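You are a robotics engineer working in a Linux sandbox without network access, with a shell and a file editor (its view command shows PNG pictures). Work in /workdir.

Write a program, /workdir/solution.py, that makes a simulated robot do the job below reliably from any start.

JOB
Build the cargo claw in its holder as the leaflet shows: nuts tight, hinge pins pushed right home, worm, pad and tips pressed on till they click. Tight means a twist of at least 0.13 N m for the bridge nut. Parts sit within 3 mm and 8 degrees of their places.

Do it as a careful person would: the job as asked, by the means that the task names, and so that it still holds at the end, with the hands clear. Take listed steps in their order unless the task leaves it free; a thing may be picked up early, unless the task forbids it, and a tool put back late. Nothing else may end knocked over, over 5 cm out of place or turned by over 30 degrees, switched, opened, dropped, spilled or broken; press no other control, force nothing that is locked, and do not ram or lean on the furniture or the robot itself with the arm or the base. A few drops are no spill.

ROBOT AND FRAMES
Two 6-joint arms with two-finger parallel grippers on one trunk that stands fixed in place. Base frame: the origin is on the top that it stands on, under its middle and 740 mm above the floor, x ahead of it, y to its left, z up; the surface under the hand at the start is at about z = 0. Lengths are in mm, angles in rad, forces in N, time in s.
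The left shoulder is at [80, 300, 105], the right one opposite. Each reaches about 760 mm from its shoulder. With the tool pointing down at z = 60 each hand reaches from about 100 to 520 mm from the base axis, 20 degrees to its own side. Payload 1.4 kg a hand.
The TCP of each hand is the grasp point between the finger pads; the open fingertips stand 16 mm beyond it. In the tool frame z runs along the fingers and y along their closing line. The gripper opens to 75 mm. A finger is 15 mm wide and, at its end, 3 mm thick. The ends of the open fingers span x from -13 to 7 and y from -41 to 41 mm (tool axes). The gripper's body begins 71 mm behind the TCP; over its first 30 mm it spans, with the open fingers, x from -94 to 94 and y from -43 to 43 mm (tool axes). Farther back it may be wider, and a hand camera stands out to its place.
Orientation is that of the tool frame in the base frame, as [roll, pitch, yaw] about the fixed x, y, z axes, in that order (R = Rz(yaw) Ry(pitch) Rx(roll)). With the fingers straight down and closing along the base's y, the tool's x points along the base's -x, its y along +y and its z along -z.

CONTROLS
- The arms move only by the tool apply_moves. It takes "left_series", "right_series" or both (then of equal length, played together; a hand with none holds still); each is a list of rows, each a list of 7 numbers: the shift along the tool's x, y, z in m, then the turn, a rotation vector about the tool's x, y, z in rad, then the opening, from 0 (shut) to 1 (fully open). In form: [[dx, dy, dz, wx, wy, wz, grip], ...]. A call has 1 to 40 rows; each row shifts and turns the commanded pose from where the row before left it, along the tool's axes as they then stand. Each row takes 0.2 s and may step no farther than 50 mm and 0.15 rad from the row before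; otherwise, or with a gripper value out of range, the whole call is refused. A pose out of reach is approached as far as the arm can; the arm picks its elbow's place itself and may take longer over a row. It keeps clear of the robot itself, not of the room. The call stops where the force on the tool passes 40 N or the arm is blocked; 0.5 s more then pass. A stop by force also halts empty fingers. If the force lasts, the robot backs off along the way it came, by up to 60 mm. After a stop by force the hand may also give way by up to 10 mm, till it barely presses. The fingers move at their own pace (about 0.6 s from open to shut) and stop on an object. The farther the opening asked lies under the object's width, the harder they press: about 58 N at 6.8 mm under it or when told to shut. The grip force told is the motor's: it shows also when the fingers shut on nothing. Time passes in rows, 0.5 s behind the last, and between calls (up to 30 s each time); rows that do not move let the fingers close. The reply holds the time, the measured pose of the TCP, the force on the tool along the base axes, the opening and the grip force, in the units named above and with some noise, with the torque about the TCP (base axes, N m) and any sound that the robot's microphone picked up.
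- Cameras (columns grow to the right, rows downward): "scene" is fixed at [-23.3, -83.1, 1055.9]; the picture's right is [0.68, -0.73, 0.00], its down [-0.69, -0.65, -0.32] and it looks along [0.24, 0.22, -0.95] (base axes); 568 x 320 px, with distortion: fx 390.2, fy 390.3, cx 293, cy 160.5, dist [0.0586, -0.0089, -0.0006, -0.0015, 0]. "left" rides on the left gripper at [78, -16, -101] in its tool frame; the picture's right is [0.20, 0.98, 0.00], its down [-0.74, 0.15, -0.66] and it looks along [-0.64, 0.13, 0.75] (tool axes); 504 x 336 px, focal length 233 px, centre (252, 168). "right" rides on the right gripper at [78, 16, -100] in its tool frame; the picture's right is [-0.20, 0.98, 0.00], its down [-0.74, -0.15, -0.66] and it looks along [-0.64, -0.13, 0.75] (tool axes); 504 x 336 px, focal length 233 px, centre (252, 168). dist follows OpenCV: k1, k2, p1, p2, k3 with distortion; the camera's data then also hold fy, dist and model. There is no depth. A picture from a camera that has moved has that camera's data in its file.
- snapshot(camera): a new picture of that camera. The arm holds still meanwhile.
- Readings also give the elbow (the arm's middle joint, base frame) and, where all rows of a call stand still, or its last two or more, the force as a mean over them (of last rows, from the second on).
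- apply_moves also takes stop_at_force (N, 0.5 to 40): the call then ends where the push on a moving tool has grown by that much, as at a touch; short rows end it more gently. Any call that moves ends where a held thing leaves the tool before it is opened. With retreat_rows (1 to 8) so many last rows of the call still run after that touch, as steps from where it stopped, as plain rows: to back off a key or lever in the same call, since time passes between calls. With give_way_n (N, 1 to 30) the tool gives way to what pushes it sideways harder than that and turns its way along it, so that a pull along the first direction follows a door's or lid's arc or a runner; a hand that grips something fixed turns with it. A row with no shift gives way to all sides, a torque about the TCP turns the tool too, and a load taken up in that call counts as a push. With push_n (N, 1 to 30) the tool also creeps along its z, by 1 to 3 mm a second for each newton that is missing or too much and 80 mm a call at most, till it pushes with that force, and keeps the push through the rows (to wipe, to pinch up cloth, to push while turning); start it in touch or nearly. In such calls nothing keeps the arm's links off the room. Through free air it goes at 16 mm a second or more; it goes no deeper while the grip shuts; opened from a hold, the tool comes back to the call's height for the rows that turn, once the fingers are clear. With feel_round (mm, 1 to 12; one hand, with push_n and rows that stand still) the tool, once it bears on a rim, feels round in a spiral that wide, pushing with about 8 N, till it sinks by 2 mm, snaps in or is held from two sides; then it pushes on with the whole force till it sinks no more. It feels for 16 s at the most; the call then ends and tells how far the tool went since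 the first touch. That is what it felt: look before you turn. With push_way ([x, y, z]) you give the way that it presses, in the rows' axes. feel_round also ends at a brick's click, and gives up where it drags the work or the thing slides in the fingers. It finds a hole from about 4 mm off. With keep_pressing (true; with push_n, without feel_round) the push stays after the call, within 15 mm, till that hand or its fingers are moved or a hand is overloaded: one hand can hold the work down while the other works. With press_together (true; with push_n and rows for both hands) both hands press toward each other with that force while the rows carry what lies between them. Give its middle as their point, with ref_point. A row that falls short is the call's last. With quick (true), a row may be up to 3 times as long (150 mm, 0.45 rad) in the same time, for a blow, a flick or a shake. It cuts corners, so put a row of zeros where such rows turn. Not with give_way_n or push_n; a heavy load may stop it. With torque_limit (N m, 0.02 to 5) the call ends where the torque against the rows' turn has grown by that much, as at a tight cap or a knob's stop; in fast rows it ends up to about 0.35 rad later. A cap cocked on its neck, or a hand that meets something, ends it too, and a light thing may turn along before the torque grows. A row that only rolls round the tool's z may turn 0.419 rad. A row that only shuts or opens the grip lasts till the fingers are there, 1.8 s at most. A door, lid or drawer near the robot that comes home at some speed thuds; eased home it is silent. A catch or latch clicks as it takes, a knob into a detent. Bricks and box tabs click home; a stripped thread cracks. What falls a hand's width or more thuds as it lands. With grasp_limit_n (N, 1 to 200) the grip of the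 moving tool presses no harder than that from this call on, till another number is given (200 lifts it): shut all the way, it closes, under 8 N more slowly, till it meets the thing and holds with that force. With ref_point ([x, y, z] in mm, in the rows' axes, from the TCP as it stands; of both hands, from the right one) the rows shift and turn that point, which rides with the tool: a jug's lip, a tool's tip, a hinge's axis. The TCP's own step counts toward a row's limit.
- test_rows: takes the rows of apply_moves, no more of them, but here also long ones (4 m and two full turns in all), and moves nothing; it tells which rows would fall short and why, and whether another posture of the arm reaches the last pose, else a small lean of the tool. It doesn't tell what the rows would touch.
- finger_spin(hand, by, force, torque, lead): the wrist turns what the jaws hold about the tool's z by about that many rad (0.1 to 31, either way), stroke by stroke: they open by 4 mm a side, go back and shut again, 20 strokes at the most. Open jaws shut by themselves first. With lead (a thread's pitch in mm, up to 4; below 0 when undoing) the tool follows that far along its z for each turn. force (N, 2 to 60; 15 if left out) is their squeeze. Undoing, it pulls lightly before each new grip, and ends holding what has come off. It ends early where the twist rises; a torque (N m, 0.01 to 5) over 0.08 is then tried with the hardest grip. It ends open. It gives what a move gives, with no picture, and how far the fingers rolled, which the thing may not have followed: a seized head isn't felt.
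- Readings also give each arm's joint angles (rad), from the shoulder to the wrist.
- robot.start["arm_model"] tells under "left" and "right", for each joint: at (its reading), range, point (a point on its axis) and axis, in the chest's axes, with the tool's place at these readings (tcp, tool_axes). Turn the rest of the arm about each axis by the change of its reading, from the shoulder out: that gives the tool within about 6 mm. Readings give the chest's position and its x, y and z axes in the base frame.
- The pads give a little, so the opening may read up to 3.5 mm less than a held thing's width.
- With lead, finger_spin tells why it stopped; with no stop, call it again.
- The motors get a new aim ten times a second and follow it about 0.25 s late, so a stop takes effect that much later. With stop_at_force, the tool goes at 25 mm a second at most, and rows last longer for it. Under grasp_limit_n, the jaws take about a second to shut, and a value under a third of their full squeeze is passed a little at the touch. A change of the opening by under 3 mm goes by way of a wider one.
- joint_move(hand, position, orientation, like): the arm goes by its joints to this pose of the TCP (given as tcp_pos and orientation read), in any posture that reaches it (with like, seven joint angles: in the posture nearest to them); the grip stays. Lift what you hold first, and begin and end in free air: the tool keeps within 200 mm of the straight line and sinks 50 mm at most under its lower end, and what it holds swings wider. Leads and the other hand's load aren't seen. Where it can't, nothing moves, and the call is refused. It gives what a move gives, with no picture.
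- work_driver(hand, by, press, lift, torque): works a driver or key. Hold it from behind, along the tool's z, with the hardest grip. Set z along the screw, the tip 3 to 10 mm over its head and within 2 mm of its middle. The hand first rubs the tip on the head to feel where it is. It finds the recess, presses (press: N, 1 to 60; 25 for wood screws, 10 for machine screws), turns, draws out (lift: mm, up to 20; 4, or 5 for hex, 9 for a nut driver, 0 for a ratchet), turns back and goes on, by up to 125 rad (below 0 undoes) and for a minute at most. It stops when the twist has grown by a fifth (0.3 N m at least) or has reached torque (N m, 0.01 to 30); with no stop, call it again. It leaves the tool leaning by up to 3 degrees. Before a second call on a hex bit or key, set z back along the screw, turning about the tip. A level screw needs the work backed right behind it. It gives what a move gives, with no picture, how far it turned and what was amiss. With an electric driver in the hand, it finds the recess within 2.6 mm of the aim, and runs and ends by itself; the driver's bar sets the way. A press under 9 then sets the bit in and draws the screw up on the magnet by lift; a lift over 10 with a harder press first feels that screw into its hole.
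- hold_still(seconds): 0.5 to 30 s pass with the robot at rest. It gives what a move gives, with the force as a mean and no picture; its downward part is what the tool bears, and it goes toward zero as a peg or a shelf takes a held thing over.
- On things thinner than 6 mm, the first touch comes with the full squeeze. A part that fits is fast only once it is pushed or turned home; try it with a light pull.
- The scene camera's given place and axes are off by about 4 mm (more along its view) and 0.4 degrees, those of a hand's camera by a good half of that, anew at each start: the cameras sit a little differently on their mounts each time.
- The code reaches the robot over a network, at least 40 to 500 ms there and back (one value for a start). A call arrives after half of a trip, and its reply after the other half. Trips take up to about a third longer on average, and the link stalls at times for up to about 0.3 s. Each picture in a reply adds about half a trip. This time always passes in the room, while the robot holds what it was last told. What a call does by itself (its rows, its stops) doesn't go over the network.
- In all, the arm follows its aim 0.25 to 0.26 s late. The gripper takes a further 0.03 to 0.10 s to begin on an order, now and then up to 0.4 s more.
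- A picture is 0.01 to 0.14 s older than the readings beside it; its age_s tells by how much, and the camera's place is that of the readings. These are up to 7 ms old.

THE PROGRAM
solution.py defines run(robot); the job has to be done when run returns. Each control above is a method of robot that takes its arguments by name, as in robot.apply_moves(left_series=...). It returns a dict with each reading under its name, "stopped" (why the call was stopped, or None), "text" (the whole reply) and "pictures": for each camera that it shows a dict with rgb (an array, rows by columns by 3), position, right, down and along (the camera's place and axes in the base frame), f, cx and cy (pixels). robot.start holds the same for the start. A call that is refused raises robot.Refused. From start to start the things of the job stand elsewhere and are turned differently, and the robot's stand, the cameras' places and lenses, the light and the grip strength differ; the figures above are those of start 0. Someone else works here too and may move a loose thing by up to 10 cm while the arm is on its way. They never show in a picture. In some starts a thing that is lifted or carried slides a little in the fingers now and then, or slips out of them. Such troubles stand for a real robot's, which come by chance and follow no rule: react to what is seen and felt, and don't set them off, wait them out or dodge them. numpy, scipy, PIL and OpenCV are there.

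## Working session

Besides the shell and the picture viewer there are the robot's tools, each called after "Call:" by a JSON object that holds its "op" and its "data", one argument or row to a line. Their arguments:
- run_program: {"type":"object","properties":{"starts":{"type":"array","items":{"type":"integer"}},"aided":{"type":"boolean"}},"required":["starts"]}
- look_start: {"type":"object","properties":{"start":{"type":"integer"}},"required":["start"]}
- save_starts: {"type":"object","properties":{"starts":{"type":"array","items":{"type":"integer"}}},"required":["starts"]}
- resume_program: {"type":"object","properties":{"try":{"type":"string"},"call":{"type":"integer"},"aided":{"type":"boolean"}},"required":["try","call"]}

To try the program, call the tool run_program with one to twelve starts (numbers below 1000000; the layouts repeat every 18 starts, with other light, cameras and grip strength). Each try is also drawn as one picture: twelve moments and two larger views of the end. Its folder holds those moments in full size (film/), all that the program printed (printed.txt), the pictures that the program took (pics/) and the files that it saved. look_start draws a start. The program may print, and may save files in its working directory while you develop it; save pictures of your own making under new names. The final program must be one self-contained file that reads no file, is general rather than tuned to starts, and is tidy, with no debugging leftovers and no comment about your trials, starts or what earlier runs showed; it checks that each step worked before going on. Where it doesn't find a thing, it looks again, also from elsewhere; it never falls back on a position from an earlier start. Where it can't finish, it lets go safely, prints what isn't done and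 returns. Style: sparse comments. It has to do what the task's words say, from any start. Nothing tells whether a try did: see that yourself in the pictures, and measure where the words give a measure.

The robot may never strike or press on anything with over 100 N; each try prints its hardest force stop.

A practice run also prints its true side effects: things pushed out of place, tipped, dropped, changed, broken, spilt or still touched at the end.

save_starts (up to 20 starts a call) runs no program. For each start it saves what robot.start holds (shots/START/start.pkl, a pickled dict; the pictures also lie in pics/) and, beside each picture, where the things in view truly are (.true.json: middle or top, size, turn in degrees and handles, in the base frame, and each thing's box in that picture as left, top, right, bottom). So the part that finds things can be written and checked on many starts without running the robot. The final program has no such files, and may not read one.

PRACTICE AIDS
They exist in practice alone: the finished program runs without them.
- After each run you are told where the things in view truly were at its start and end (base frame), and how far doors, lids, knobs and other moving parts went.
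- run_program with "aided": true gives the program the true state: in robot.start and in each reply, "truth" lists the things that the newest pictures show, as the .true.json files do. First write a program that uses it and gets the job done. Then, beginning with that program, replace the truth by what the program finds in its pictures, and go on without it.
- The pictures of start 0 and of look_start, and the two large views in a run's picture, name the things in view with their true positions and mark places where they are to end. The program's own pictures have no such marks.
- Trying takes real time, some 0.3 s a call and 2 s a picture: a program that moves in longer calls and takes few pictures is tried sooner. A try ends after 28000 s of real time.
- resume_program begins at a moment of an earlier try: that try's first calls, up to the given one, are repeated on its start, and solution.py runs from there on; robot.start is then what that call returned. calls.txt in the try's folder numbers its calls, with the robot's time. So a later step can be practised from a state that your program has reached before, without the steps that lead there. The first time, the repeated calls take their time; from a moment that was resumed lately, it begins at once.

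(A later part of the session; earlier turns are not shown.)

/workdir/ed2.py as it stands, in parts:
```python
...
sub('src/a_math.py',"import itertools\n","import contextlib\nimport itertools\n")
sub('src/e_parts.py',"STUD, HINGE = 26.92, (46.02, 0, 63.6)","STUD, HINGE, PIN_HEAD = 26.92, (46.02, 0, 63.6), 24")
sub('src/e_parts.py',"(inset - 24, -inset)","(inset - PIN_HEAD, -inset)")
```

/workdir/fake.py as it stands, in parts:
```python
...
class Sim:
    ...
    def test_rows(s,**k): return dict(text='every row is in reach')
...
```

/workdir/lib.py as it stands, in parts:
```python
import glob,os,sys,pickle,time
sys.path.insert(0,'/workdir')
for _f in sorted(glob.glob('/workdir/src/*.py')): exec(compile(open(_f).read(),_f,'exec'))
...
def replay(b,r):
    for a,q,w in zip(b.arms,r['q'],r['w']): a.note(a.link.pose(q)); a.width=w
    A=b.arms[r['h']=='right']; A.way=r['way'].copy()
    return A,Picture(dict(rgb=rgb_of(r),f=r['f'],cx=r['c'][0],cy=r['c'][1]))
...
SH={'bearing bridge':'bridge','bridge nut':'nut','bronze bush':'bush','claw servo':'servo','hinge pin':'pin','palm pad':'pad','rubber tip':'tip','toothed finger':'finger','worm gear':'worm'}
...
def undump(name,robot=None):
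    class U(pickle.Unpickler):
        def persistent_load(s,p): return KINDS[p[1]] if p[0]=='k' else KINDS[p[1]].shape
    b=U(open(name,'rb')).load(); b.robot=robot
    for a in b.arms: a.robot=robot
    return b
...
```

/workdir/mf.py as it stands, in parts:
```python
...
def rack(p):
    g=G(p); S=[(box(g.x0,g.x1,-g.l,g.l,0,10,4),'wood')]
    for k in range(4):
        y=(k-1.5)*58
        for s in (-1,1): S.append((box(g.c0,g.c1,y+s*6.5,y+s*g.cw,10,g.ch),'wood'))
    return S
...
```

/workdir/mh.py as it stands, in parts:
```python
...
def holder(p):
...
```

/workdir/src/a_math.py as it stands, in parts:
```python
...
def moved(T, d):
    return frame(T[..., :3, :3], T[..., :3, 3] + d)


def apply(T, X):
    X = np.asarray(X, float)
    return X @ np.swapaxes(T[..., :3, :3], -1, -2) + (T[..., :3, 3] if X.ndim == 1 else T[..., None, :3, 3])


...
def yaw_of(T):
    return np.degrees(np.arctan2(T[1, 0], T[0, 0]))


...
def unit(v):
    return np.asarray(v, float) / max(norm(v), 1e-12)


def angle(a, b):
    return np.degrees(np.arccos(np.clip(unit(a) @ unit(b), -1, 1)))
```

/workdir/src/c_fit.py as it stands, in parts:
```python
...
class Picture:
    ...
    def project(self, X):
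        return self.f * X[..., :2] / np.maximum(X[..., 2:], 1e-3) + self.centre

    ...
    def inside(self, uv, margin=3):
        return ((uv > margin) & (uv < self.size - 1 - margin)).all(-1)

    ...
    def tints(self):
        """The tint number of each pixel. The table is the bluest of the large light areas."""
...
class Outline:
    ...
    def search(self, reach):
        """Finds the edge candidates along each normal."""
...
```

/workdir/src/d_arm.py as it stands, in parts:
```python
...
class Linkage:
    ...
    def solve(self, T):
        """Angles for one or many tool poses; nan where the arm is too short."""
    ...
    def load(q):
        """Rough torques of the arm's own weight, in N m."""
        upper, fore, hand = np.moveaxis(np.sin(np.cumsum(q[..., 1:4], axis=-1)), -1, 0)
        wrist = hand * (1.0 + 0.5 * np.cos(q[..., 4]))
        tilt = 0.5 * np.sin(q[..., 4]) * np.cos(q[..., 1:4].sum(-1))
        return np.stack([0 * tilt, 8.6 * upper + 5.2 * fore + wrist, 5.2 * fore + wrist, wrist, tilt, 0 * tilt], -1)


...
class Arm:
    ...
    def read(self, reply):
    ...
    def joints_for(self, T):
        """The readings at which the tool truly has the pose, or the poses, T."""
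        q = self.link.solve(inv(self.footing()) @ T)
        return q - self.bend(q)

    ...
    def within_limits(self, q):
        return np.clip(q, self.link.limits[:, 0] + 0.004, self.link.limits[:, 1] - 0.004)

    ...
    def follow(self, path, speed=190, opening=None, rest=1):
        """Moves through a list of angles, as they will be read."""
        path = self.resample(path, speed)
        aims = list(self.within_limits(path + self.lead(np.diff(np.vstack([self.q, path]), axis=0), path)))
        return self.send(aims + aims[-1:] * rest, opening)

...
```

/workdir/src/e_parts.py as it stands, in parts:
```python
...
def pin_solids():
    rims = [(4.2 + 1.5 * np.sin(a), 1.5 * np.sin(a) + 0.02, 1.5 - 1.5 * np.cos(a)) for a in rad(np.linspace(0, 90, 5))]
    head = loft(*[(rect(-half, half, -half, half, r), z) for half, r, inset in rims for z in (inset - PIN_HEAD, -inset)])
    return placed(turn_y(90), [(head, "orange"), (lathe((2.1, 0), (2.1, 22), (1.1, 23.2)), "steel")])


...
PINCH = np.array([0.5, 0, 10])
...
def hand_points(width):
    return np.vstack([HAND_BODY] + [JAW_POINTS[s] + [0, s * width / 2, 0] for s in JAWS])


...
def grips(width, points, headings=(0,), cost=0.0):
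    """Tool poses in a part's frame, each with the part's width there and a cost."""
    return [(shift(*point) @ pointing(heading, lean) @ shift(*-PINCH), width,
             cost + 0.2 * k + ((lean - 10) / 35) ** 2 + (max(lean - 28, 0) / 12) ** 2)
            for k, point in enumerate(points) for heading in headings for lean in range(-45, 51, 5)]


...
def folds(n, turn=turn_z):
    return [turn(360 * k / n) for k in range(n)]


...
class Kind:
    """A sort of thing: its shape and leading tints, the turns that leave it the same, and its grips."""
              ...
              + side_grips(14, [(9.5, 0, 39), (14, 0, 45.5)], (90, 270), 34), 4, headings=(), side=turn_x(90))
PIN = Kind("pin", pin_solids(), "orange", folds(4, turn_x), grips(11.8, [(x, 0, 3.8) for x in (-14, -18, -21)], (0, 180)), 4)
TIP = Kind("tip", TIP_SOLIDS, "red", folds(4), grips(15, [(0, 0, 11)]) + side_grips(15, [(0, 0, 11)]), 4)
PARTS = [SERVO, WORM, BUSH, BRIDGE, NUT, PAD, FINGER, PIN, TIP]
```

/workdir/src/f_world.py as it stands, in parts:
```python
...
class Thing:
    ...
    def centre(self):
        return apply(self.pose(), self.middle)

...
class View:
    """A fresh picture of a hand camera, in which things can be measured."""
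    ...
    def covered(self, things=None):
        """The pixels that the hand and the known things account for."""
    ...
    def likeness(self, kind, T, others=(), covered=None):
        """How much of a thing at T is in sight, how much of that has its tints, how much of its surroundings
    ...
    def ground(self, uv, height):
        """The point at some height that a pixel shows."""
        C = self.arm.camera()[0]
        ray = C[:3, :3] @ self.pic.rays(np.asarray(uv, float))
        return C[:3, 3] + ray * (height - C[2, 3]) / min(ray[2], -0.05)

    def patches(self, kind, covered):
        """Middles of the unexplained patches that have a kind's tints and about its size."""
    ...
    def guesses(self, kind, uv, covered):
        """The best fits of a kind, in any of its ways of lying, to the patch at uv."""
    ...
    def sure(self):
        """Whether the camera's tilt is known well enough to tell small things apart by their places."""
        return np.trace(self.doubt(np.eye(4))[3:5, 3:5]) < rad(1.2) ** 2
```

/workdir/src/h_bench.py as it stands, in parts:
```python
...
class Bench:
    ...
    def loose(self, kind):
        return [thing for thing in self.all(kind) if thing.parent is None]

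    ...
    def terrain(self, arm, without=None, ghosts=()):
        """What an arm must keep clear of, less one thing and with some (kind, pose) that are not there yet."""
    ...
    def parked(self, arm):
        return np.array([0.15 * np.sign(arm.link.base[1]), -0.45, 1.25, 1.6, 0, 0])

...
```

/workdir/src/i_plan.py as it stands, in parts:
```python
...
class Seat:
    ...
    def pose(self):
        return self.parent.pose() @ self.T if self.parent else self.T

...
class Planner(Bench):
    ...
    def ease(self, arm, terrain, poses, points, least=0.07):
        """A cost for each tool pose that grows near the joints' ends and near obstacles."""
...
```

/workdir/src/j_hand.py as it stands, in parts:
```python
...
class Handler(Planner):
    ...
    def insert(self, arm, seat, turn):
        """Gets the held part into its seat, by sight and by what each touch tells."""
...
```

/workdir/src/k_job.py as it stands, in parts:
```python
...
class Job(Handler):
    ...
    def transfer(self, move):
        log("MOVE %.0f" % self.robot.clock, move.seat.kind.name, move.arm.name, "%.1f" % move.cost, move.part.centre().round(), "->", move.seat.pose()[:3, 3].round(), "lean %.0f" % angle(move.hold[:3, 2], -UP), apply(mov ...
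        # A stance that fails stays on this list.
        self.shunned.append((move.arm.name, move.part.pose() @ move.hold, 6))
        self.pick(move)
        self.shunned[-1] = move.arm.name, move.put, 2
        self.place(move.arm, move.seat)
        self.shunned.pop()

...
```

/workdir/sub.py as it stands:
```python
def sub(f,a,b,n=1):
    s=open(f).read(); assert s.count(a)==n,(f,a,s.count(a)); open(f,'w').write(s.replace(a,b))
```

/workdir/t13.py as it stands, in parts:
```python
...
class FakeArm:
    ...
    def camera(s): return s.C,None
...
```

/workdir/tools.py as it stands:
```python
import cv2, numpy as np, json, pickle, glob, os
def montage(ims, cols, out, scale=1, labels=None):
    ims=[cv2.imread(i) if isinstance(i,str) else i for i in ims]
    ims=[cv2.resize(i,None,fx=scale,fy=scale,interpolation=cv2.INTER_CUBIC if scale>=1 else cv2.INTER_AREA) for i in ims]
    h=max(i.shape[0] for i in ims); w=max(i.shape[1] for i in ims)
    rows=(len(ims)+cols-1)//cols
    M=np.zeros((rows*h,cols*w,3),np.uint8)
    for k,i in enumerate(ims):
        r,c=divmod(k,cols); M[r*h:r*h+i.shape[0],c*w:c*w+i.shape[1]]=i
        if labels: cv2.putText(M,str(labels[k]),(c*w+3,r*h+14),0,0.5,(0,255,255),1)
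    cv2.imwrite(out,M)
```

```bash
cd /workdir; cp -r src bak/src_0050; python - <<'E'
from sub import sub
sub('src/e_parts.py',"""PIN = Kind("pin", pin_solids(), "orange", folds(4, turn_x), grips(11.8, [(x, 0, 3.8) for x in (-14, -18, -21)], (0, 180)), 4)""",
"""PIN = Kind("pin", pin_solids(), "orange", folds(4, turn_x),
           grips(11.8, [(x, 0, 3.8) for x in (-14, -18, -21)], (0, 180)) + grips(47.4, [(-0.4, 0, 3)], (90, 270), 6), 4)""")
E
cat > solution.py <<'E'
import sys; sys.path.insert(0,'/workdir')
from lib import *
def run(robot):
    b=undump('/workdir/runs/019_start0/bench367.pkl',robot); arm=b.arms[0]
    for a in b.arms: a.read(robot.start); a.aim=a.q.copy()
    for a in b.arms[:1]:
        rise = a.link.solve(moved(a.link.pose(a.q), 70 * UP)); a.follow([rise,b.parked(a)])
    part=min(b.loose(PIN),key=lambda p:norm(p.centre()[:2]-[153,364])); T=b.terrain(arm,part)
    for g,w in zip(PIN.grips,PIN.widths):
        P=part.pose()@PIN.turns@g; c=b.ease(arm,T,P,hand_points(w+WIDE)[::2]); k=c.argmin()
        if np.isfinite(c[k]):
            res=[]
            for lead in (16,8,0):
                q = arm.within_limits(arm.joints_for(moved(P[k], lead * unit((arm.link.base - P[k][:3, 3]) * [1, 1, 0]))))
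                above = np.r_[q[0], -0.2, 1.1, 1.6, q[4:]]
                rows = arm.rows([*np.linspace(arm.aim, above, 7)[1:], *np.linspace(above, q, 7)[1:]], 20)
                t=robot.test_rows(left_series=rows)['text']; res.append('short' in t and t[t.index('short'):][:150].replace('\n',' '))
                if not res[-1]: break
            print(w,apply(g,PINCH),'lean %.0f'%angle(g[:3,2],-UP),'%.1f'%c[k],q,len(res),res[0])
E
```

```text
(no output)
```

Call:
{"op": "run_program", "data": {
  "starts": [0],
  "aided": true
}}

```text
start 0: the program ran to its end; ended at 38 s after 111 calls; force stops 0; side effects: none; picture: runs/020_start0/film.png
truly, at the start (base frame, mm): claw servo middle [158.0, 52.0, 22.0], turned -138.0 degrees; bronze bush middle [269.0, 33.0, 5.0], turned -163.0 degrees; bearing bridge middle [124.0, -173.0, 9.0], turned 23.0 degrees; toothed finger middle [389.0, 438.0, 61.0], turned -13.0 degrees; hinge pin middle [220.0, 476.0, 6.0], turned -69.0 degrees; toothed finger middle [376.0, 381.0, 61.0], turned -13.0 degrees; toothed finger middle [362.0, 325.0, 61.0], turned -13.0 degrees; hinge pin middle [229.0, 324.0, 6.0], turned -104.0 degrees; toothed finger middle [349.0, 268.0, 61.0], turned -13.0 degrees; hinge pin middle [140.0, 211.0, 6.0], turned -85.0 degrees; worm gear middle [206.0, -102.0, 16.0], turned 67.0 degrees; bridge nut middle [265.0, -74.0, 7.0], turned 100.0 degrees; bridge nut middle [323.0, -150.0, 7.0], turned -178.0 degrees; palm pad middle [247.0, -314.0, 8.0], turned -115.0 degrees; rubber tip middle [284.0, -24.0, 10.0], turned 68.0 degrees; rubber tip middle [324.0, -55.0, 10.0], turned 103.0 degrees
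truly, at the end (base frame, mm): claw servo middle [158.0, 52.0, 22.0], turned -138.0 degrees; bronze bush middle [269.0, 33.0, 5.0], turned -163.0 degrees; bearing bridge middle [124.0, -173.0, 9.0], turned 23.0 degrees; toothed finger middle [389.0, 438.0, 61.0], turned -13.0 degrees; toothed finger middle [376.0, 381.0, 61.0], turned -13.0 degrees; hinge pin middle [153.0, 364.0, 6.0], turned -63.0 degrees; toothed finger middle [362.0, 325.0, 61.0], turned -13.0 degrees; hinge pin middle [229.0, 324.0, 6.0], turned -104.0 degrees; toothed finger middle [349.0, 268.0, 61.0], turned -13.0 degrees; hinge pin middle [140.0, 211.0, 6.0], turned -85.0 degrees; worm gear middle [206.0, -102.0, 16.0], turned 67.0 degrees; bridge nut middle [265.0, -74.0, 7.0], turned 100.0 degrees; bridge nut middle [323.0, -150.0, 7.0], turned -178.0 degrees; palm pad middle [247.0, -314.0, 8.0], turned -115.0 degrees; rubber tip middle [284.0, -24.0, 10.0], turned 68.0 degrees; rubber tip middle [324.0, -55.0, 10.0], turned 103.0 degrees
st pose from here; it does 
47.4 [-0.4  0.   3. ] lean 30 1.1 [-0.39 -0.21  2.43  1.26 -0.32  0.59] 2 short: row 12 (row 12: the arm would meet the robot's body; short by 11.0 mm and 0.017 rad; no clear posture reaches the last pose from here; it does 
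47.4 [-0.4  0.   3. ] lean 25 1.1 [-0.28 -0.3   2.43  1.25 -0.3   0.71] 3 short: row 12 (row 12: the arm would meet the robot's body; short by 18.0 mm and 0.035 rad; no clear posture reaches the last pose from here; it does 
47.4 [-0.4  0.   3. ] lean 20 1.1 [-0.21 -0.41  2.44  1.26 -0.26  0.8 ] 3 short: row 12 (row 12: the arm would meet the robot's body; short by 24.0 mm and 0.052 rad; no clear posture reaches the last pose from here; it does 
47.4 [-0.4  0.   3. ] lean 15 1.1 [-0.12 -0.51  2.45  1.28 -0.21  0.91] 3 short: row 12 (row 12: the arm would meet the robot's body; short by 26.0 mm and 0.052 rad; no clear posture reaches the last pose from here; it does 
47.4 [-0.4  0.   3. ] lean 10 1.0 [-0.02 -0.59  2.45  1.29 -0.15  1.02] 3 short: row 12 (row 12: the arm would meet the robot's body; short by 29.0 mm and 0.052 rad; no clear posture reaches the last pose from here; it does 
47.4 [-0.4  0.   3. ] lean 5 1.0 [ 0.11 -0.66  2.45  1.31 -0.08  1.15] 3 short: row 12 (row 12: the arm would meet the robot's body; short by 28.0 mm and 0.035 rad; no clear posture reaches the last pose from here; it does 
47.4 [-0.4  0.   3. ] lean 0 1.7 [ 0.25 -0.71  2.45  1.32 -0.    1.3 ] 3 short: row 12 (row 12: the arm would meet the robot's body; short by 27.0 mm and 0.035 rad; no clear posture reaches the last pose from here; it does 
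47.4 [-0.4  0.   3. ] lean 5 1.0 [ 0.41 -0.74  2.44  1.34  0.08  1.46] 3 short: row 12 (row 12: the arm would meet the robot's body; short by 25.0 mm and 0.035 rad; no clear posture reaches the last pose from here; it does 
47.4 [-0.4  0.   3. ] lean 10 1.0 [ 0.58 -0.73  2.43  1.37  0.17  1.63] 3 short: row 12 (row 12: the arm would meet the robot's body; short by 24.0 mm and 0.035 rad; no clear posture reaches the last pose from here; it does 
47.4 [-0.4  0.   3. ] lean 15 1.2 [ 0.75 -0.69  2.42  1.39  0.25  1.8 ] 3 short: row 12 (row 12: the arm would meet the robot's body; short by 22.0 mm and 0.035 rad; no clear posture reaches the last pose from here; it does 
47.4 [-0.4  0.   3. ] lean 20 2.0 [ 0.9  -0.64  2.4   1.42  0.31  1.97] 3 short: row 12 (row 12: the arm would meet the robot's body; short by 21.0 mm and 0.035 rad; no clear posture reaches the last pose from here; it does
```

```bash
cd /workdir; sed -E 's/short: row 12 \(row 12: the arm would meet the robot.s body; //; s/; no clear posture.*//' runs/020_start0/printed.txt | cut -c1-150
```

```text
11.8 [-14.    0.    3.8] lean 40 0.7 [ 0.6   0.3   2.06  1.39 -0.06  0.05] 3 short by 21.0 mm and 0.07 rad
11.8 [-14.    0.    3.8] lean 35 0.5 [ 0.6   0.2   2.1   1.36 -0.06  0.05] 3 short by 34.0 mm and 0.105 rad
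11.8 [-14.    0.    3.8] lean 30 0.6 [ 0.61  0.1   2.15  1.33 -0.06  0.06] 3 short by 46.0 mm and 0.122 rad
11.8 [-14.    0.    3.8] lean 25 1.0 [ 0.61  0.    2.19  1.3  -0.05  0.07] 3 short by 57.0 mm and 0.157 rad
11.8 [-18.    0.    3.8] lean 40 0.7 [ 0.6   0.29  2.08  1.39 -0.07  0.05] 3 short by 27.0 mm and 0.087 rad
11.8 [-18.    0.    3.8] lean 35 0.5 [ 0.6   0.19  2.12  1.36 -0.06  0.06] 3 short by 40.0 mm and 0.122 rad
11.8 [-18.    0.    3.8] lean 30 0.6 [ 0.61  0.09  2.16  1.33 -0.06  0.07] 3 short by 52.0 mm and 0.14 rad
11.8 [-18.    0.    3.8] lean 25 1.7 [ 0.62 -0.01  2.2   1.3  -0.05  0.08] 3 short by 62.0 mm and 0.157 rad
11.8 [-21.    0.    3.8] lean 40 0.7 [ 0.6   0.28  2.09  1.38 -0.07  0.05] 3 short by 32.0 mm and 0.105 rad
11.8 [-21.    0.    3.8] lean 35 0.5 [ 0.61  0.18  2.13  1.35 -0.06  0.06] 3 short by 44.0 mm and 0.14 rad
11.8 [-21.    0.    3.8] lean 30 1.0 [ 0.61  0.08  2.17  1.33 -0.06  0.07] 3 short by 55.0 mm and 0.157 rad
11.8 [-21.    0.    3.8] lean 25 3.8 [ 0.62 -0.02  2.21  1.3  -0.05  0.08] 3 short by 66.0 mm and 0.175 rad
47.4 [-0.4  0.   3. ] lean 40 0.5 [ 1.57  0.16  2.22  1.3   0.31 -0.42] 3 short by 38.0 mm and 0.122 rad
47.4 [-0.4  0.   3. ] lean 35 0.6 [ 1.55  0.05  2.26  1.28  0.29 -0.47] 3 short by 35.0 mm and 0.105 rad
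47.4 [-0.4  0.   3. ] lean 30 0.6 [ 1.51 -0.05  2.28  1.26  0.26 -0.52] 3 short by 33.0 mm and 0.087 rad
47.4 [-0.4  0.   3. ] lean 25 0.6 [ 1.48 -0.15  2.31  1.25  0.24 -0.58] 3 short by 30.0 mm and 0.07 rad
47.4 [-0.4  0.   3. ] lean 20 0.6 [ 1.43 -0.25  2.34  1.24  0.2  -0.64] 3 short by 26.0 mm and 0.052 rad
47.4 [-0.4  0.   3. ] lean 15 0.6 [ 1.37 -0.35  2.36  1.24  0.16 -0.71] 3 short by 22.0 mm and 0.052 rad
47.4 [-0.4  0.   3. ] lean 10 1.0 [ 1.3  -0.45  2.38  1.24  0.11 -0.79] 3 short by 19.0 mm and 0.035 rad
47.4 [-0.4  0.   3. ] lean 5 1.0 [ 1.22 -0.54  2.4   1.25  0.06 -0.88] 3 short by 17.0 mm and 0.035 rad
47.4 [-0.4  0.   3. ] lean 0 1.0 [ 1.11 -0.62  2.41  1.26 -0.01 -0.98] 3 short by 24.0 mm and 0.035 rad
47.4 [-0.4  0.   3. ] lean 5 1.0 [ 0.99 -0.69  2.42  1.27 -0.09 -1.1 ] 3 short by 29.0 mm and 0.035 rad
47.4 [-0.4  0.   3. ] lean 10 1.0 [ 0.85 -0.73  2.43  1.29 -0.17 -1.24] 3 short by 33.0 mm and 0.035 rad
47.4 [-0.4  0.   3. ] lean 15 1.1 [ 0.69 -0.75  2.44  1.32 -0.27 -1.39] 3 short by 35.0 mm and 0.035 rad
47.4 [-0.4  0.   3. ] lean 20 1.1 [ 0.53 -0.74  2.44  1.35 -0.36 -1.57] 3 short by 34.0 mm and 0.052 rad
47.4 [-0.4  0.   3. ] lean 25 1.2 [ 0.36 -0.7   2.44  1.39 -0.44 -1.75] 3 short by 34.0 mm and 0.052 rad
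47.4 [-0.4  0.   3. ] lean 30 1.1 [-0.39 -0.21  2.43  1.26 -0.32  0.59] 2 short by 11.0 mm and 0.017 rad
47.4 [-0.4  0.   3. ] lean 25 1.1 [-0.28 -0.3   2.43  1.25 -0.3   0.71] 3 short by 18.0 mm and 0.035 rad
47.4 [-0.4  0.   3. ] lean 20 1.1 [-0.21 -0.41  2.44  1.26 -0.26  0.8 ] 3 short by 24.0 mm and 0.052 rad
47.4 [-0.4  0.   3. ] lean 15 1.1 [-0.12 -0.51  2.45  1.28 -0.21  0.91] 3 short by 26.0 mm and 0.052 rad
47.4 [-0.4  0.   3. ] lean 10 1.0 [-0.02 -0.59  2.45  1.29 -0.15  1.02] 3 short by 29.0 mm and 0.052 rad
47.4 [-0.4  0.   3. ] lean 5 1.0 [ 0.11 -0.66  2.45  1.31 -0.08  1.15] 3 short by 28.0 mm and 0.035 rad
47.4 [-0.4  0.   3. ] lean 0 1.7 [ 0.25 -0.71  2.45  1.32 -0.    1.3 ] 3 short by 27.0 mm and 0.035 rad
47.4 [-0.4  0.   3. ] lean 5 1.0 [ 0.41 -0.74  2.44  1.34  0.08  1.46] 3 short by 25.0 mm and 0.035 rad
47.4 [-0.4  0.   3. ] lean 10 1.0 [ 0.58 -0.73  2.43  1.37  0.17  1.63] 3 short by 24.0 mm and 0.035 rad
47.4 [-0.4  0.   3. ] lean 15 1.2 [ 0.75 -0.69  2.42  1.39  0.25  1.8 ] 3 short by 22.0 mm and 0.035 rad
47.4 [-0.4  0.   3. ] lean 20 2.0 [ 0.9  -0.64  2.4   1.42  0.31  1.97] 3 short by 21.0 mm and 0.035 rad
```

```bash
cd /workdir; cat > t19.py <<'E'
from lib import *
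b=undump('runs/019_start0/bench367.pkl'); arm=b.arms[0]; print(arm.link.limits.T, arm.link.shoulder, arm.link.lengths)
for l in open('runs/020_start0/printed.txt'):
    m=re.search(r'lean (\d+) \S+ \[(.*?)\] (\d) .*short by (\S+) mm',l)
    if not m: continue
    q=np.array(m[2].split(),float); T=arm.link.pose(q); X=apply(T,HAND_BODY); d=norm(X[:,:2]-arm.link.base[:2],axis=1); k=d.argmin()
    J=apply(T,hand_points(20)[len(HAND_BODY):]); dj=norm(J[:,:2]-arm.link.base[:2],axis=1)
    low=d[X[:,2]<70]
    print(l[:4],m[1],m[3],m[4],'near %.0f z %.0f'%(d[k],X[k,2]),HAND_BODY[k].round(),'low %.0f'%(low.min() if len(low) else 0),'jaw %.0f z %.0f'%(dj.min(),J[dj.argmin(),2]))
E
python t19.py
```

```text
[[-3.02 -1.54  0.12 -1.3  -1.54 -2.06]
 [ 2.58  2.06  2.81  1.78  1.54  2.06]] [ 20. 105.] [264.03 252.23  74.04]
11.8 40 3 21.0 near 71 z 141 [102. -16. -93.] low 139 jaw 88 z -3
11.8 35 3 34.0 near 60 z 140 [102. -16. -93.] low 140 jaw 90 z -2
11.8 30 3 46.0 near 47 z 138 [102. -16. -93.] low 142 jaw 88 z -2
11.8 25 3 57.0 near 37 z 134 [102. -16. -93.] low 148 jaw 90 z -1
11.8 40 3 27.0 near 66 z 142 [102. -16. -93.] low 133 jaw 82 z -3
11.8 35 3 40.0 near 55 z 141 [102. -16. -93.] low 134 jaw 83 z -2
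11.8 30 3 52.0 near 44 z 138 [102. -16. -93.] low 139 jaw 85 z -1
11.8 25 3 62.0 near 34 z 134 [102. -16. -93.] low 145 jaw 87 z -1
11.8 40 3 32.0 near 64 z 141 [102. -16. -93.] low 132 jaw 81 z -4
11.8 35 3 44.0 near 53 z 139 [102. -16. -93.] low 133 jaw 83 z -3
11.8 30 3 55.0 near 42 z 138 [102. -16. -93.] low 137 jaw 83 z -1
11.8 25 3 66.0 near 32 z 134 [102. -16. -93.] low 142 jaw 85 z -1
47.4 40 3 38.0 near 65 z 143 [102.  33. -93.] low 95 jaw 92 z 39
47.4 35 3 35.0 near 64 z 141 [102.  33. -93.] low 101 jaw 89 z 55
47.4 30 3 33.0 near 65 z 167 [ 102.   33. -125.] low 108 jaw 90 z 58
47.4 25 3 30.0 near 67 z 146 [  84.   33. -111.] low 118 jaw 87 z 61
47.4 20 3 26.0 near 66 z 152 [  70.   33. -125.] low 128 jaw 84 z 63
47.4 15 3 22.0 near 68 z 151 [  70.   33. -125.] low 151 jaw 83 z 65
47.4 10 3 19.0 near 71 z 148 [  70.   33. -125.] low 0 jaw 81 z 87
47.4 5 3 17.0 near 68 z 102 [  6.  43. -84.] low 0 jaw 78 z 89
47.4 0 3 24.0 near 66 z 103 [  6.  43. -84.] low 0 jaw 77 z 90
47.4 5 3 29.0 near 65 z 103 [  6.  43. -84.] low 0 jaw 77 z 90
47.4 10 3 33.0 near 65 z 102 [  6.  43. -84.] low 0 jaw 76 z 89
47.4 15 3 35.0 near 64 z 227 [ -37.   32. -205.] low 0 jaw 75 z 86
47.4 20 3 34.0 near 64 z 230 [ -53.   32. -205.] low 0 jaw 76 z 85
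47.4 25 3 34.0 near 64 z 96 [-25.  43. -74.] low 127 jaw 74 z 86
47.4 30 2 11.0 near 53 z 74 [  6. -43. -70.] low 64 jaw 61 z 56
47.4 25 3 18.0 near 60 z 78 [  6. -43. -70.] low 84 jaw 69 z 59
47.4 20 3 24.0 near 60 z 81 [  6. -43. -70.] low 90 jaw 70 z 82
47.4 15 3 26.0 near 58 z 98 [  6. -43. -84.] low 112 jaw 69 z 85
47.4 10 3 29.0 near 60 z 101 [  6. -43. -84.] low 0 jaw 71 z 87
47.4 5 3 28.0 near 61 z 101 [-14. -43. -84.] low 0 jaw 72 z 85
47.4 0 3 27.0 near 62 z 103 [-14. -43. -84.] low 0 jaw 74 z 86
47.4 5 3 25.0 near 63 z 229 [ -44.  -33. -205.] low 0 jaw 75 z 89
47.4 10 3 24.0 near 63 z 109 [-34. -43. -84.] low 0 jaw 74 z 92
47.4 15 3 22.0 near 63 z 112 [-44. -43. -84.] low 0 jaw 75 z 95
47.4 20 3 21.0 near 63 z 119 [-64. -43. -84.] low 0 jaw 74 z 101
```

```bash
cd /workdir; grep -H "^SURVEY" runs/01[89]_*/log.txt | sed 's/runs.//; s/.log.txt//' | cut -c1-140; sed -n '1,/^SURVEY/p' runs/019_start1/log.txt | grep -v travel | cut -c1-120; sed -n '1,/^SURVEY/p' runs/019_start2/log.txt | grep -v travel | cut -c1-120 | head -24
```

```text
018_start0:SURVEY 192.3 ['right', 'left'] [-515.0, 595.0] {} 
018_start1:SURVEY 187.3 ['right'] [-985.0, 535.0] {} 
018_start11:SURVEY 108.2 ['right', 'left'] [-585.0, 475.0] {} 
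018_start13:SURVEY 114.0 ['left', 'right'] [-435.0, 595.0] {} 
018_start14:SURVEY 138.2 ['right', 'left'] [-645.0, 495.0] {} 
018_start15:SURVEY 129.0 ['right', 'left'] [-515.0, 565.0] {} 
018_start16:SURVEY 120.5 ['right', 'left'] [-685.0, 435.0] {} 
018_start2:SURVEY 104.6 ['right', 'left'] [-725.0, 430] {'pin': 5} 
018_start3:SURVEY 124.1 ['right', 'left'] [-635.0, 505.0] {} 
018_start5:SURVEY 124.3 ['right', 'left'] [-595.0, 545.0] {} 
018_start7:SURVEY 105.6 ['right', 'left'] [-545.0, 485.0] {} 
018_start9:SURVEY 80.4 ['right', 'left'] [-525.0, 555.0] {} 
019_start0:SURVEY 157.0 ['right', 'left'] [-485.0, 975.0] {}
019_start1:SURVEY 191.7 ['right'] [-985.0, 525.0] {}
019_start11:SURVEY 159.3 ['left', 'right'] [-685.0, 755.0] {}
019_start13:SURVEY 97.8 ['right', 'left'] [-455.0, 505.0] {}
019_start15:SURVEY 117.0 ['right', 'left'] [-605.0, 565.0] {}
019_start2:SURVEY 348.0 ['right', 'left'] [-795.0, 855.0] {'finger': 3}
019_start3:SURVEY 112.9 ['right', 'left'] [-635.0, 495.0] {}
019_start4:SURVEY 89.2 ['right', 'left'] [-435.0, 515.0] {}
019_start5:SURVEY 123.3 ['right', 'left'] [-535.0, 565.0] {}
019_start6:SURVEY 320.0 ['right', 'left'] [-785.0, 725.0] {'pin': 3}
019_start7:SURVEY 235.4 ['right', 'left'] [-685.0, 835.0] {}
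019_start9:SURVEY 73.8 ['right', 'left'] [-525.0, 545.0] {}
search [305.  -5.   0.] True 0.886 0
search [365. -85.   0.] True 1.156 0
search [ 415. -135.    0.] True 2.375 3
search [295. -75.   0.] True 0.599 3
search [ 325. -145.    0.] True 0.592 4
search [235. 165.   0.] True 0.563 4
search [ 335. -215.    0.] True 0.553 5
search [285. 215.   0.] True 0.544 5
search [245.  85.   0.] True 0.535 5
search [175. 125.   0.] True 0.517 5
search [235.  15.   0.] True 0.511 5
search [215. 235.   0.] True 0.508 5
search [305. 145.   0.] True 0.501 5
search [335. 265.   0.] True 0.500 5
search [ 255. -135.    0.] True 0.500 5
search [ 335. -285.    0.] True 0.489 5
search [ 265. -205.    0.] True 0.486 5
search [265. 285.   0.] True 0.486 5
search [ 405. -215.    0.] True 0.485 5
search [155. 195.   0.] True 0.473 5
search [355. 195.   0.] True 0.466 5
search [315.  65.   0.] True 0.463 5
search [225. -55.   0.] True 0.463 5
search [ 405. -285.    0.] True 0.457 5
search [ 265. -275.    0.] True 0.453 8
search [ 465. -145.    0.] True 0.474 12
search [ 245. -605.    0.] True 0.426 16
search [ 425. -205.    0.] True 0.333 16
search [ 465. -635.    0.] True 0.332 18
search [ 175. -595.    0.] True 0.292 20
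search [ 395. -135.    0.] True 0.254 20
search [ 215. -535.    0.] True 0.229 20
search [405.  95.   0.] True 0.215 20
search [ 405. -675.    0.] True 0.192 21
SURVEY 191.7 ['right'] [-985.0, 525.0] {}
search [305.  -5.   0.] True 0.886 0
search [335.  85.   0.] True 4.121 3
search [315. -95.   0.] True 0.697 3
search [ 355. -155.    0.] True 0.666 8
search [ 225. -435.    0.] True 0.436 17
search [ 455. -505.    0.] True 0.319 18
search [ 135. -465.    0.] True 0.267 20
search [ 385. -485.    0.] True 0.237 20
search [585. -35.   0.] True 0.218 20
search [ 575. -105.    0.] True 0.175 20
search [  65. -475.    0.] True 0.157 20
search [ 315. -465.    0.] True 0.148 20
search [585.  35.   0.] True 0.120 20
search [ 505. -105.    0.] True 0.116 20
search [475. 435.   0.] True 0.100 20
search [ 285. -795.    0.] True 0.082 20
search [35. 95.  0.] True 0.074 20
search [145. 465.   0.] True 0.063 20
search [215. 475.   0.] True 0.058 20
search [ 85. 425.   0.] True 0.056 20
search [ 365. -585.    0.] True 0.051 20
search [525. 385.   0.] True 0.044 20
search [285. 485.   0.] True 0.039 20
search [455. 365.   0.] True 0.038 20
```

```bash
cd /workdir; cat > t20.py <<'E'
from lib import *
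for n in (1,2,6,7):
    d='runs/019_start%d'%n; b=undump(d+'/bench.pkl'); R=pickle.load(open(d+'/rec.pkl','rb'))
    T={}
    for r in R:
        if r['clock']<350:
            for t in r['truth'] or []:
                if t['name'] in SH: T.setdefault((t['name'],tuple(np.round(np.array(t['centre'])[:2]/8))),t)
    print(n,b.holder.centre(),b.rack.centre(),yaw_of(b.rack.pose()),b.ends)
    print('  missing',[(SH[t['name']],t['centre'],t['yaw']) for t in T.values() if not any(th.kind.name==SH[t['name']] and norm(th.centre()-t['centre'])<15 for th in b.things)])
    print('  ',[(i,r['h'][0],int(r['clock'])) for i,r in enumerate(R[:16])])
E
python t20.py
```

```text
1 [ 324.13 -369.51   49.33] [ 376.27 -143.56   12.37] 156.08871265723332 [-985.0, 525.0]
  missing [('finger', [363.0, -170.0, 90.0], -24.0), ('finger', [261.0, -281.0, 6.0], 89.0)]
   [(0, 'l', 5), (1, 'l', 7), (2, 'l', 9), (3, 'r', 18), (4, 'r', 19), (5, 'r', 21), (6, 'r', 26), (7, 'r', 29), (8, 'r', 32), (9, 'r', 35), (10, 'r', 39), (11, 'r', 43), (12, 'r', 47), (13, 'r', 52), (14, 'r', 55), (15, 'r', 57)]
2 [ 322.74 -170.2    49.32] [336.43 196.85  12.38] 10.270544922763019 [-795.0, 855.0]
  missing [('finger', [366.0, 56.0, 61.0], 10.0)]
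   [(0, 'l', 5), (1, 'l', 7), (2, 'l', 8), (3, 'r', 16), (4, 'r', 18), (5, 'r', 19), (6, 'r', 25), (7, 'r', 27), (8, 'r', 31), (9, 'r', 33), (10, 'r', 38), (11, 'r', 43), (12, 'r', 46), (13, 'l', 59), (14, 'l', 64), (15, 'l', 71)]
6 [ 322.69 -168.     49.32] [392.67  98.1   12.38] -3.7560057818847152 [-785.0, 725.0]
  missing [('pin', [157.0, 39.0, 6.0], -60.0), ('tip', [324.0, -152.0, 24.0], -96.0)]
   [(0, 'l', 5), (1, 'l', 7), (2, 'l', 8), (3, 'r', 14), (4, 'r', 16), (5, 'r', 17), (6, 'r', 23), (7, 'r', 26), (8, 'r', 31), (9, 'r', 34), (10, 'r', 40), (11, 'r', 45), (12, 'r', 53), (13, 'l', 64), (14, 'l', 70), (15, 'l', 78)]
7 [328.21 -64.93  49.33] [367.75 185.93  12.37] 18.57006004199622 [-685.0, 835.0]
  missing [('servo', [325.0, -59.0, 106.0], -90.0), ('servo', [324.0, -57.0, 56.0], -92.0), ('worm', [325.0, -65.0, 101.0], -172.0), ('worm', [324.0, -66.0, 79.0], -173.0)]
   [(0, 'l', 5), (1, 'l', 7), (2, 'l', 8), (3, 'r', 14), (4, 'r', 15), (5, 'r', 17), (6, 'r', 22), (7, 'r', 26), (8, 'r', 32), (9, 'r', 37), (10, 'r', 45), (11, 'l', 57), (12, 'l', 61), (13, 'l', 69), (14, 'r', 83), (15, 'r', 89)]
```

```bash
cd /workdir; cat > t21.py <<'E'
from lib import *
d='runs/019_start6'; R=pickle.load(open(d+'/rec.pkl','rb'))
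for i,r in enumerate(R):
    if r['clock']<330:
        print(i,r['h'][0],int(r['clock']),r['C'][:3,3].round(),[(t['centre'][:2]) for t in r['truth'] or [] if t['name']=='hinge pin' and t['centre'][1]<110]) if any(t['name']=='hinge pin' and t['centre'][1]<110 for t in r['truth'] or []) else 0
b=undump(d+'/bench.pkl'); print([p.centre().round() for p in b.all(PIN)])
E
python t21.py; sed -n '1,/^SURVEY/p' runs/019_start7/log.txt | grep -v travel | cut -c1-120 | awk '{print $NF}' | tr '\n' ' '; python - <<'E'
import sys; sys.path.insert(0,'/workdir')
from lib import *
b=undump('/workdir/runs/019_start7/bench.pkl'); print([(t.kind.name,t.centre().round()[:2]) for t in b.things[-3:]])
R=pickle.load(open('/workdir/runs/019_start2/rec.pkl','rb'))
cv2.imwrite('/workdir/v/a.png',np.hstack([cv2.imread(R[i]['png']) for i in (6,7)]))
E
```

```text
0 l 5 [153. 298. 333.] [[157.0, 39.0], [283.0, 31.0], [222.0, -53.0]]
1 l 7 [151. 300. 333.] [[157.0, 39.0], [283.0, 31.0], [222.0, -53.0]]
2 l 8 [151. 300. 333.] [[157.0, 39.0], [283.0, 31.0], [222.0, -53.0]]
3 r 14 [ 153. -295.  334.] [[157.0, 39.0], [283.0, 31.0], [222.0, -53.0]]
4 r 16 [ 154. -297.  335.] [[157.0, 39.0], [283.0, 31.0], [222.0, -53.0]]
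5 r 17 [ 154. -297.  335.] [[157.0, 39.0], [283.0, 31.0], [222.0, -53.0]]
6 r 23 [259. -16. 304.] [[157.0, 39.0], [283.0, 31.0], [222.0, -53.0]]
7 r 26 [337.  55. 304.] [[157.0, 39.0], [283.0, 31.0], [222.0, -53.0]]
8 r 31 [306. -87. 307.] [[157.0, 39.0], [283.0, 31.0], [222.0, -53.0]]
9 r 34 [349. -70. 300.] [[157.0, 39.0], [283.0, 31.0], [222.0, -53.0]]
10 r 40 [ 274. -262.  217.] [[157.0, 39.0], [283.0, 31.0], [222.0, -53.0]]
11 r 45 [ 284. -113.  300.] [[157.0, 39.0], [283.0, 31.0], [222.0, -53.0]]
12 r 53 [ 357. -302.  192.] [[157.0, 39.0], [283.0, 31.0], [222.0, -53.0]]
13 l 64 [313. -89. 232.] [[157.0, 39.0], [283.0, 31.0], [222.0, -53.0]]
14 l 70 [ 181. -166.  270.] [[157.0, 39.0], [283.0, 31.0], [222.0, -53.0]]
15 l 78 [365. -53. 210.] [[157.0, 39.0], [283.0, 31.0], [222.0, -53.0]]
16 l 82 [467. 207. 298.] [[157.0, 39.0], [283.0, 31.0], [222.0, -53.0]]
17 r 96 [ 281. -385.  297.] [[157.0, 39.0], [283.0, 31.0], [222.0, -53.0]]
18 r 102 [110.  46. 308.] [[157.0, 39.0], [283.0, 31.0], [222.0, -53.0]]
19 r 107 [440. 129. 283.] [[157.0, 39.0], [283.0, 31.0], [222.0, -53.0]]
20 r 111 [110. 114. 312.] [[157.0, 39.0], [283.0, 31.0], [222.0, -53.0]]
21 r 115 [344.  54. 308.] [[157.0, 39.0], [283.0, 31.0], [222.0, -53.0]]
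22 r 120 [ 313. -369.  301.] [[157.0, 39.0], [283.0, 31.0], [222.0, -53.0]]
23 r 125 [ 130. -696.  307.] [[157.0, 39.0], [283.0, 31.0], [222.0, -53.0]]
24 r 131 [ 357. -566.  258.] [[157.0, 39.0], [283.0, 31.0], [222.0, -53.0]]
25 l 144 [328. 346. 298.] [[157.0, 39.0], [283.0, 31.0], [222.0, -53.0]]
26 r 157 [  79. -653.  306.] [[157.0, 39.0], [283.0, 31.0], [222.0, -53.0]]
27 r 164 [ 541. -280.  291.] [[157.0, 39.0], [283.0, 31.0], [222.0, -53.0]]
28 r 170 [ 73. 128. 304.] [[157.0, 39.0], [283.0, 31.0], [222.0, -53.0]]
29 r 180 [ 539. -348.  292.] [[157.0, 39.0], [283.0, 31.0], [222.0, -53.0]]
30 r 185 [ 220. -606.  299.] [[157.0, 39.0], [283.0, 31.0], [222.0, -53.0]]
31 r 197 [ 39. 155. 310.] [[157.0, 39.0], [283.0, 31.0], [222.0, -53.0]]
32 r 206 [ 566. -368.  284.] [[157.0, 39.0], [283.0, 31.0], [222.0, -53.0]]
33 r 209 [ 531. -209.  292.] [[157.0, 39.0], [283.0, 31.0], [222.0, -53.0]]
34 r 213 [438.   3. 307.] [[157.0, 39.0], [283.0, 31.0], [222.0, -53.0]]
35 l 225 [336. 369. 311.] [[157.0, 39.0], [283.0, 31.0], [222.0, -53.0]]
36 r 238 [  37. -591.  308.] [[157.0, 39.0], [283.0, 31.0], [222.0, -53.0]]
37 r 246 [ 587. -486.  301.] [[157.0, 39.0], [283.0, 31.0], [222.0, -53.0]]
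38 l 259 [323. 433. 311.] [[157.0, 39.0], [283.0, 31.0], [222.0, -53.0]]
39 r 272 [ 393. -640.  275.] [[157.0, 39.0], [283.0, 31.0], [222.0, -53.0]]
40 r 276 [  22. -651.  308.] [[157.0, 39.0], [283.0, 31.0], [222.0, -53.0]]
41 l 291 [384. 326. 309.] [[157.0, 39.0], [283.0, 31.0], [222.0, -53.0]]
42 r 303 [ 546. -539.  298.] [[157.0, 39.0], [283.0, 31.0], [222.0, -53.0]]
43 r 307 [ 394. -636.  294.] [[157.0, 39.0], [283.0, 31.0], [222.0, -53.0]]
44 r 315 [ 76. 186. 296.] [[157.0, 39.0], [283.0, 31.0], [222.0, -53.0]]
45 r 320 [347. -26. 301.] [[157.0, 39.0], [283.0, 31.0], [222.0, -53.0]]
46 r 326 [ 387. -245.  133.] [[157.0, 39.0], [283.0, 31.0], [222.0, -53.0]]
47 r 329 [ 391. -246.  109.] [[157.0, 39.0], [283.0, 31.0], [222.0, -53.0]]
[array([279.,  30.,   6.]), array([218., -54.,   6.]), array([215., 160.,   6.])]
2 8 19 19 19 19 19 19 19 20 20 20 20 20 20 20 20 20 20 20 20 20 21 {} [('tip', array([ 368., -408.])), ('pin', array([253., 302.])), ('pin', array([148., 174.]))]
```

View /workdir/v/a.png

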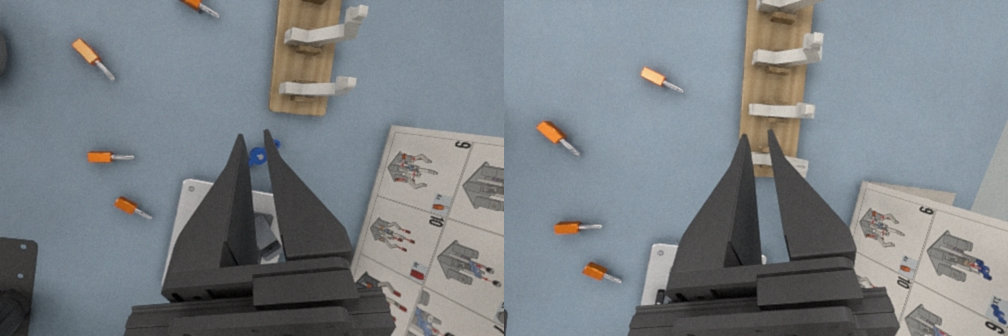

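```bash
cd /workdir; cat > t22.py <<'E'
from lib import *
ims=[]
for n,ids,xy in ((6,(8,14,18,20,28),(157,39)),(7,(13,15,16),(148,174))):
    d='runs/019_start%d'%n; R=pickle.load(open(d+'/rec.pkl','rb'))
    for i in ids:
        b=undump(d+'/bench.pkl'); b.things[:]=[t for t in b.things if norm(t.centre()[:2]-xy)>15]
        A,pic=replay(b,R[i]); v=View(A,b.things,pic); cov=v.covered(); uv0=pic.project(apply(inv(A.camera()[0]),[*xy,6]))
        if not pic.inside(uv0): continue
        P=[uv for uv in v.patches(PIN,cov) if norm(uv-uv0)<25]; print(n,i,uv0,len(P),v.sure())
        C=A.camera()[0]
        for uv in P:
            rough=[]
            for rest in PIN.rests:
                middle = apply(rest, PIN.middle); W = moved(rest, v.ground(uv, middle[2]) - middle)
                for last in (False, True):
                    shown, tinted, clean, at, _ = v.likeness(PIN, inv(C) @ W, covered=cov)
                    if at is not None and not last: W = moved(W, v.ground(uv, middle[2]) - v.ground(at, middle[2]))
                rough.append((tinted*clean*(shown>0.4),tinted,clean,shown))
            print('   ',np.round(max(rough),2),[round(g[0],2) for g in v.guesses(PIN,uv,cov)])
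        u,w=np.clip(uv0.astype(int),20,[483,315]); pal=np.array([[150,130,110],[0,0,0],[255,255,255],[255,0,0],[200,0,200],[0,0,255],[0,130,255],[0,200,200],[60,110,140],[0,255,0]],np.uint8)
        ims.append(cv2.resize(np.vstack([pic.rgb[w-20:w+20,u-20:u+20,::-1],pal[pic.tints[w-20:w+20,u-20:u+20]]]),None,fx=4,fy=4,interpolation=0))
cv2.imwrite('v/a.png',np.hstack(ims))
E
python t22.py
```

```text
6 8 [119.47  12.  ] 1 True
    [0.9  0.98 0.92 1.  ] [np.float64(0.76)]
6 18 [267.58 155.83] 1 True
    [0.96 1.   0.96 0.74] []
6 20 [223.1  184.53] 0 True
6 28 [294.83 206.37] 0 True
7 15 [365.82 284.73] 0 True
7 16 [366.32 189.4 ] 0 True
```

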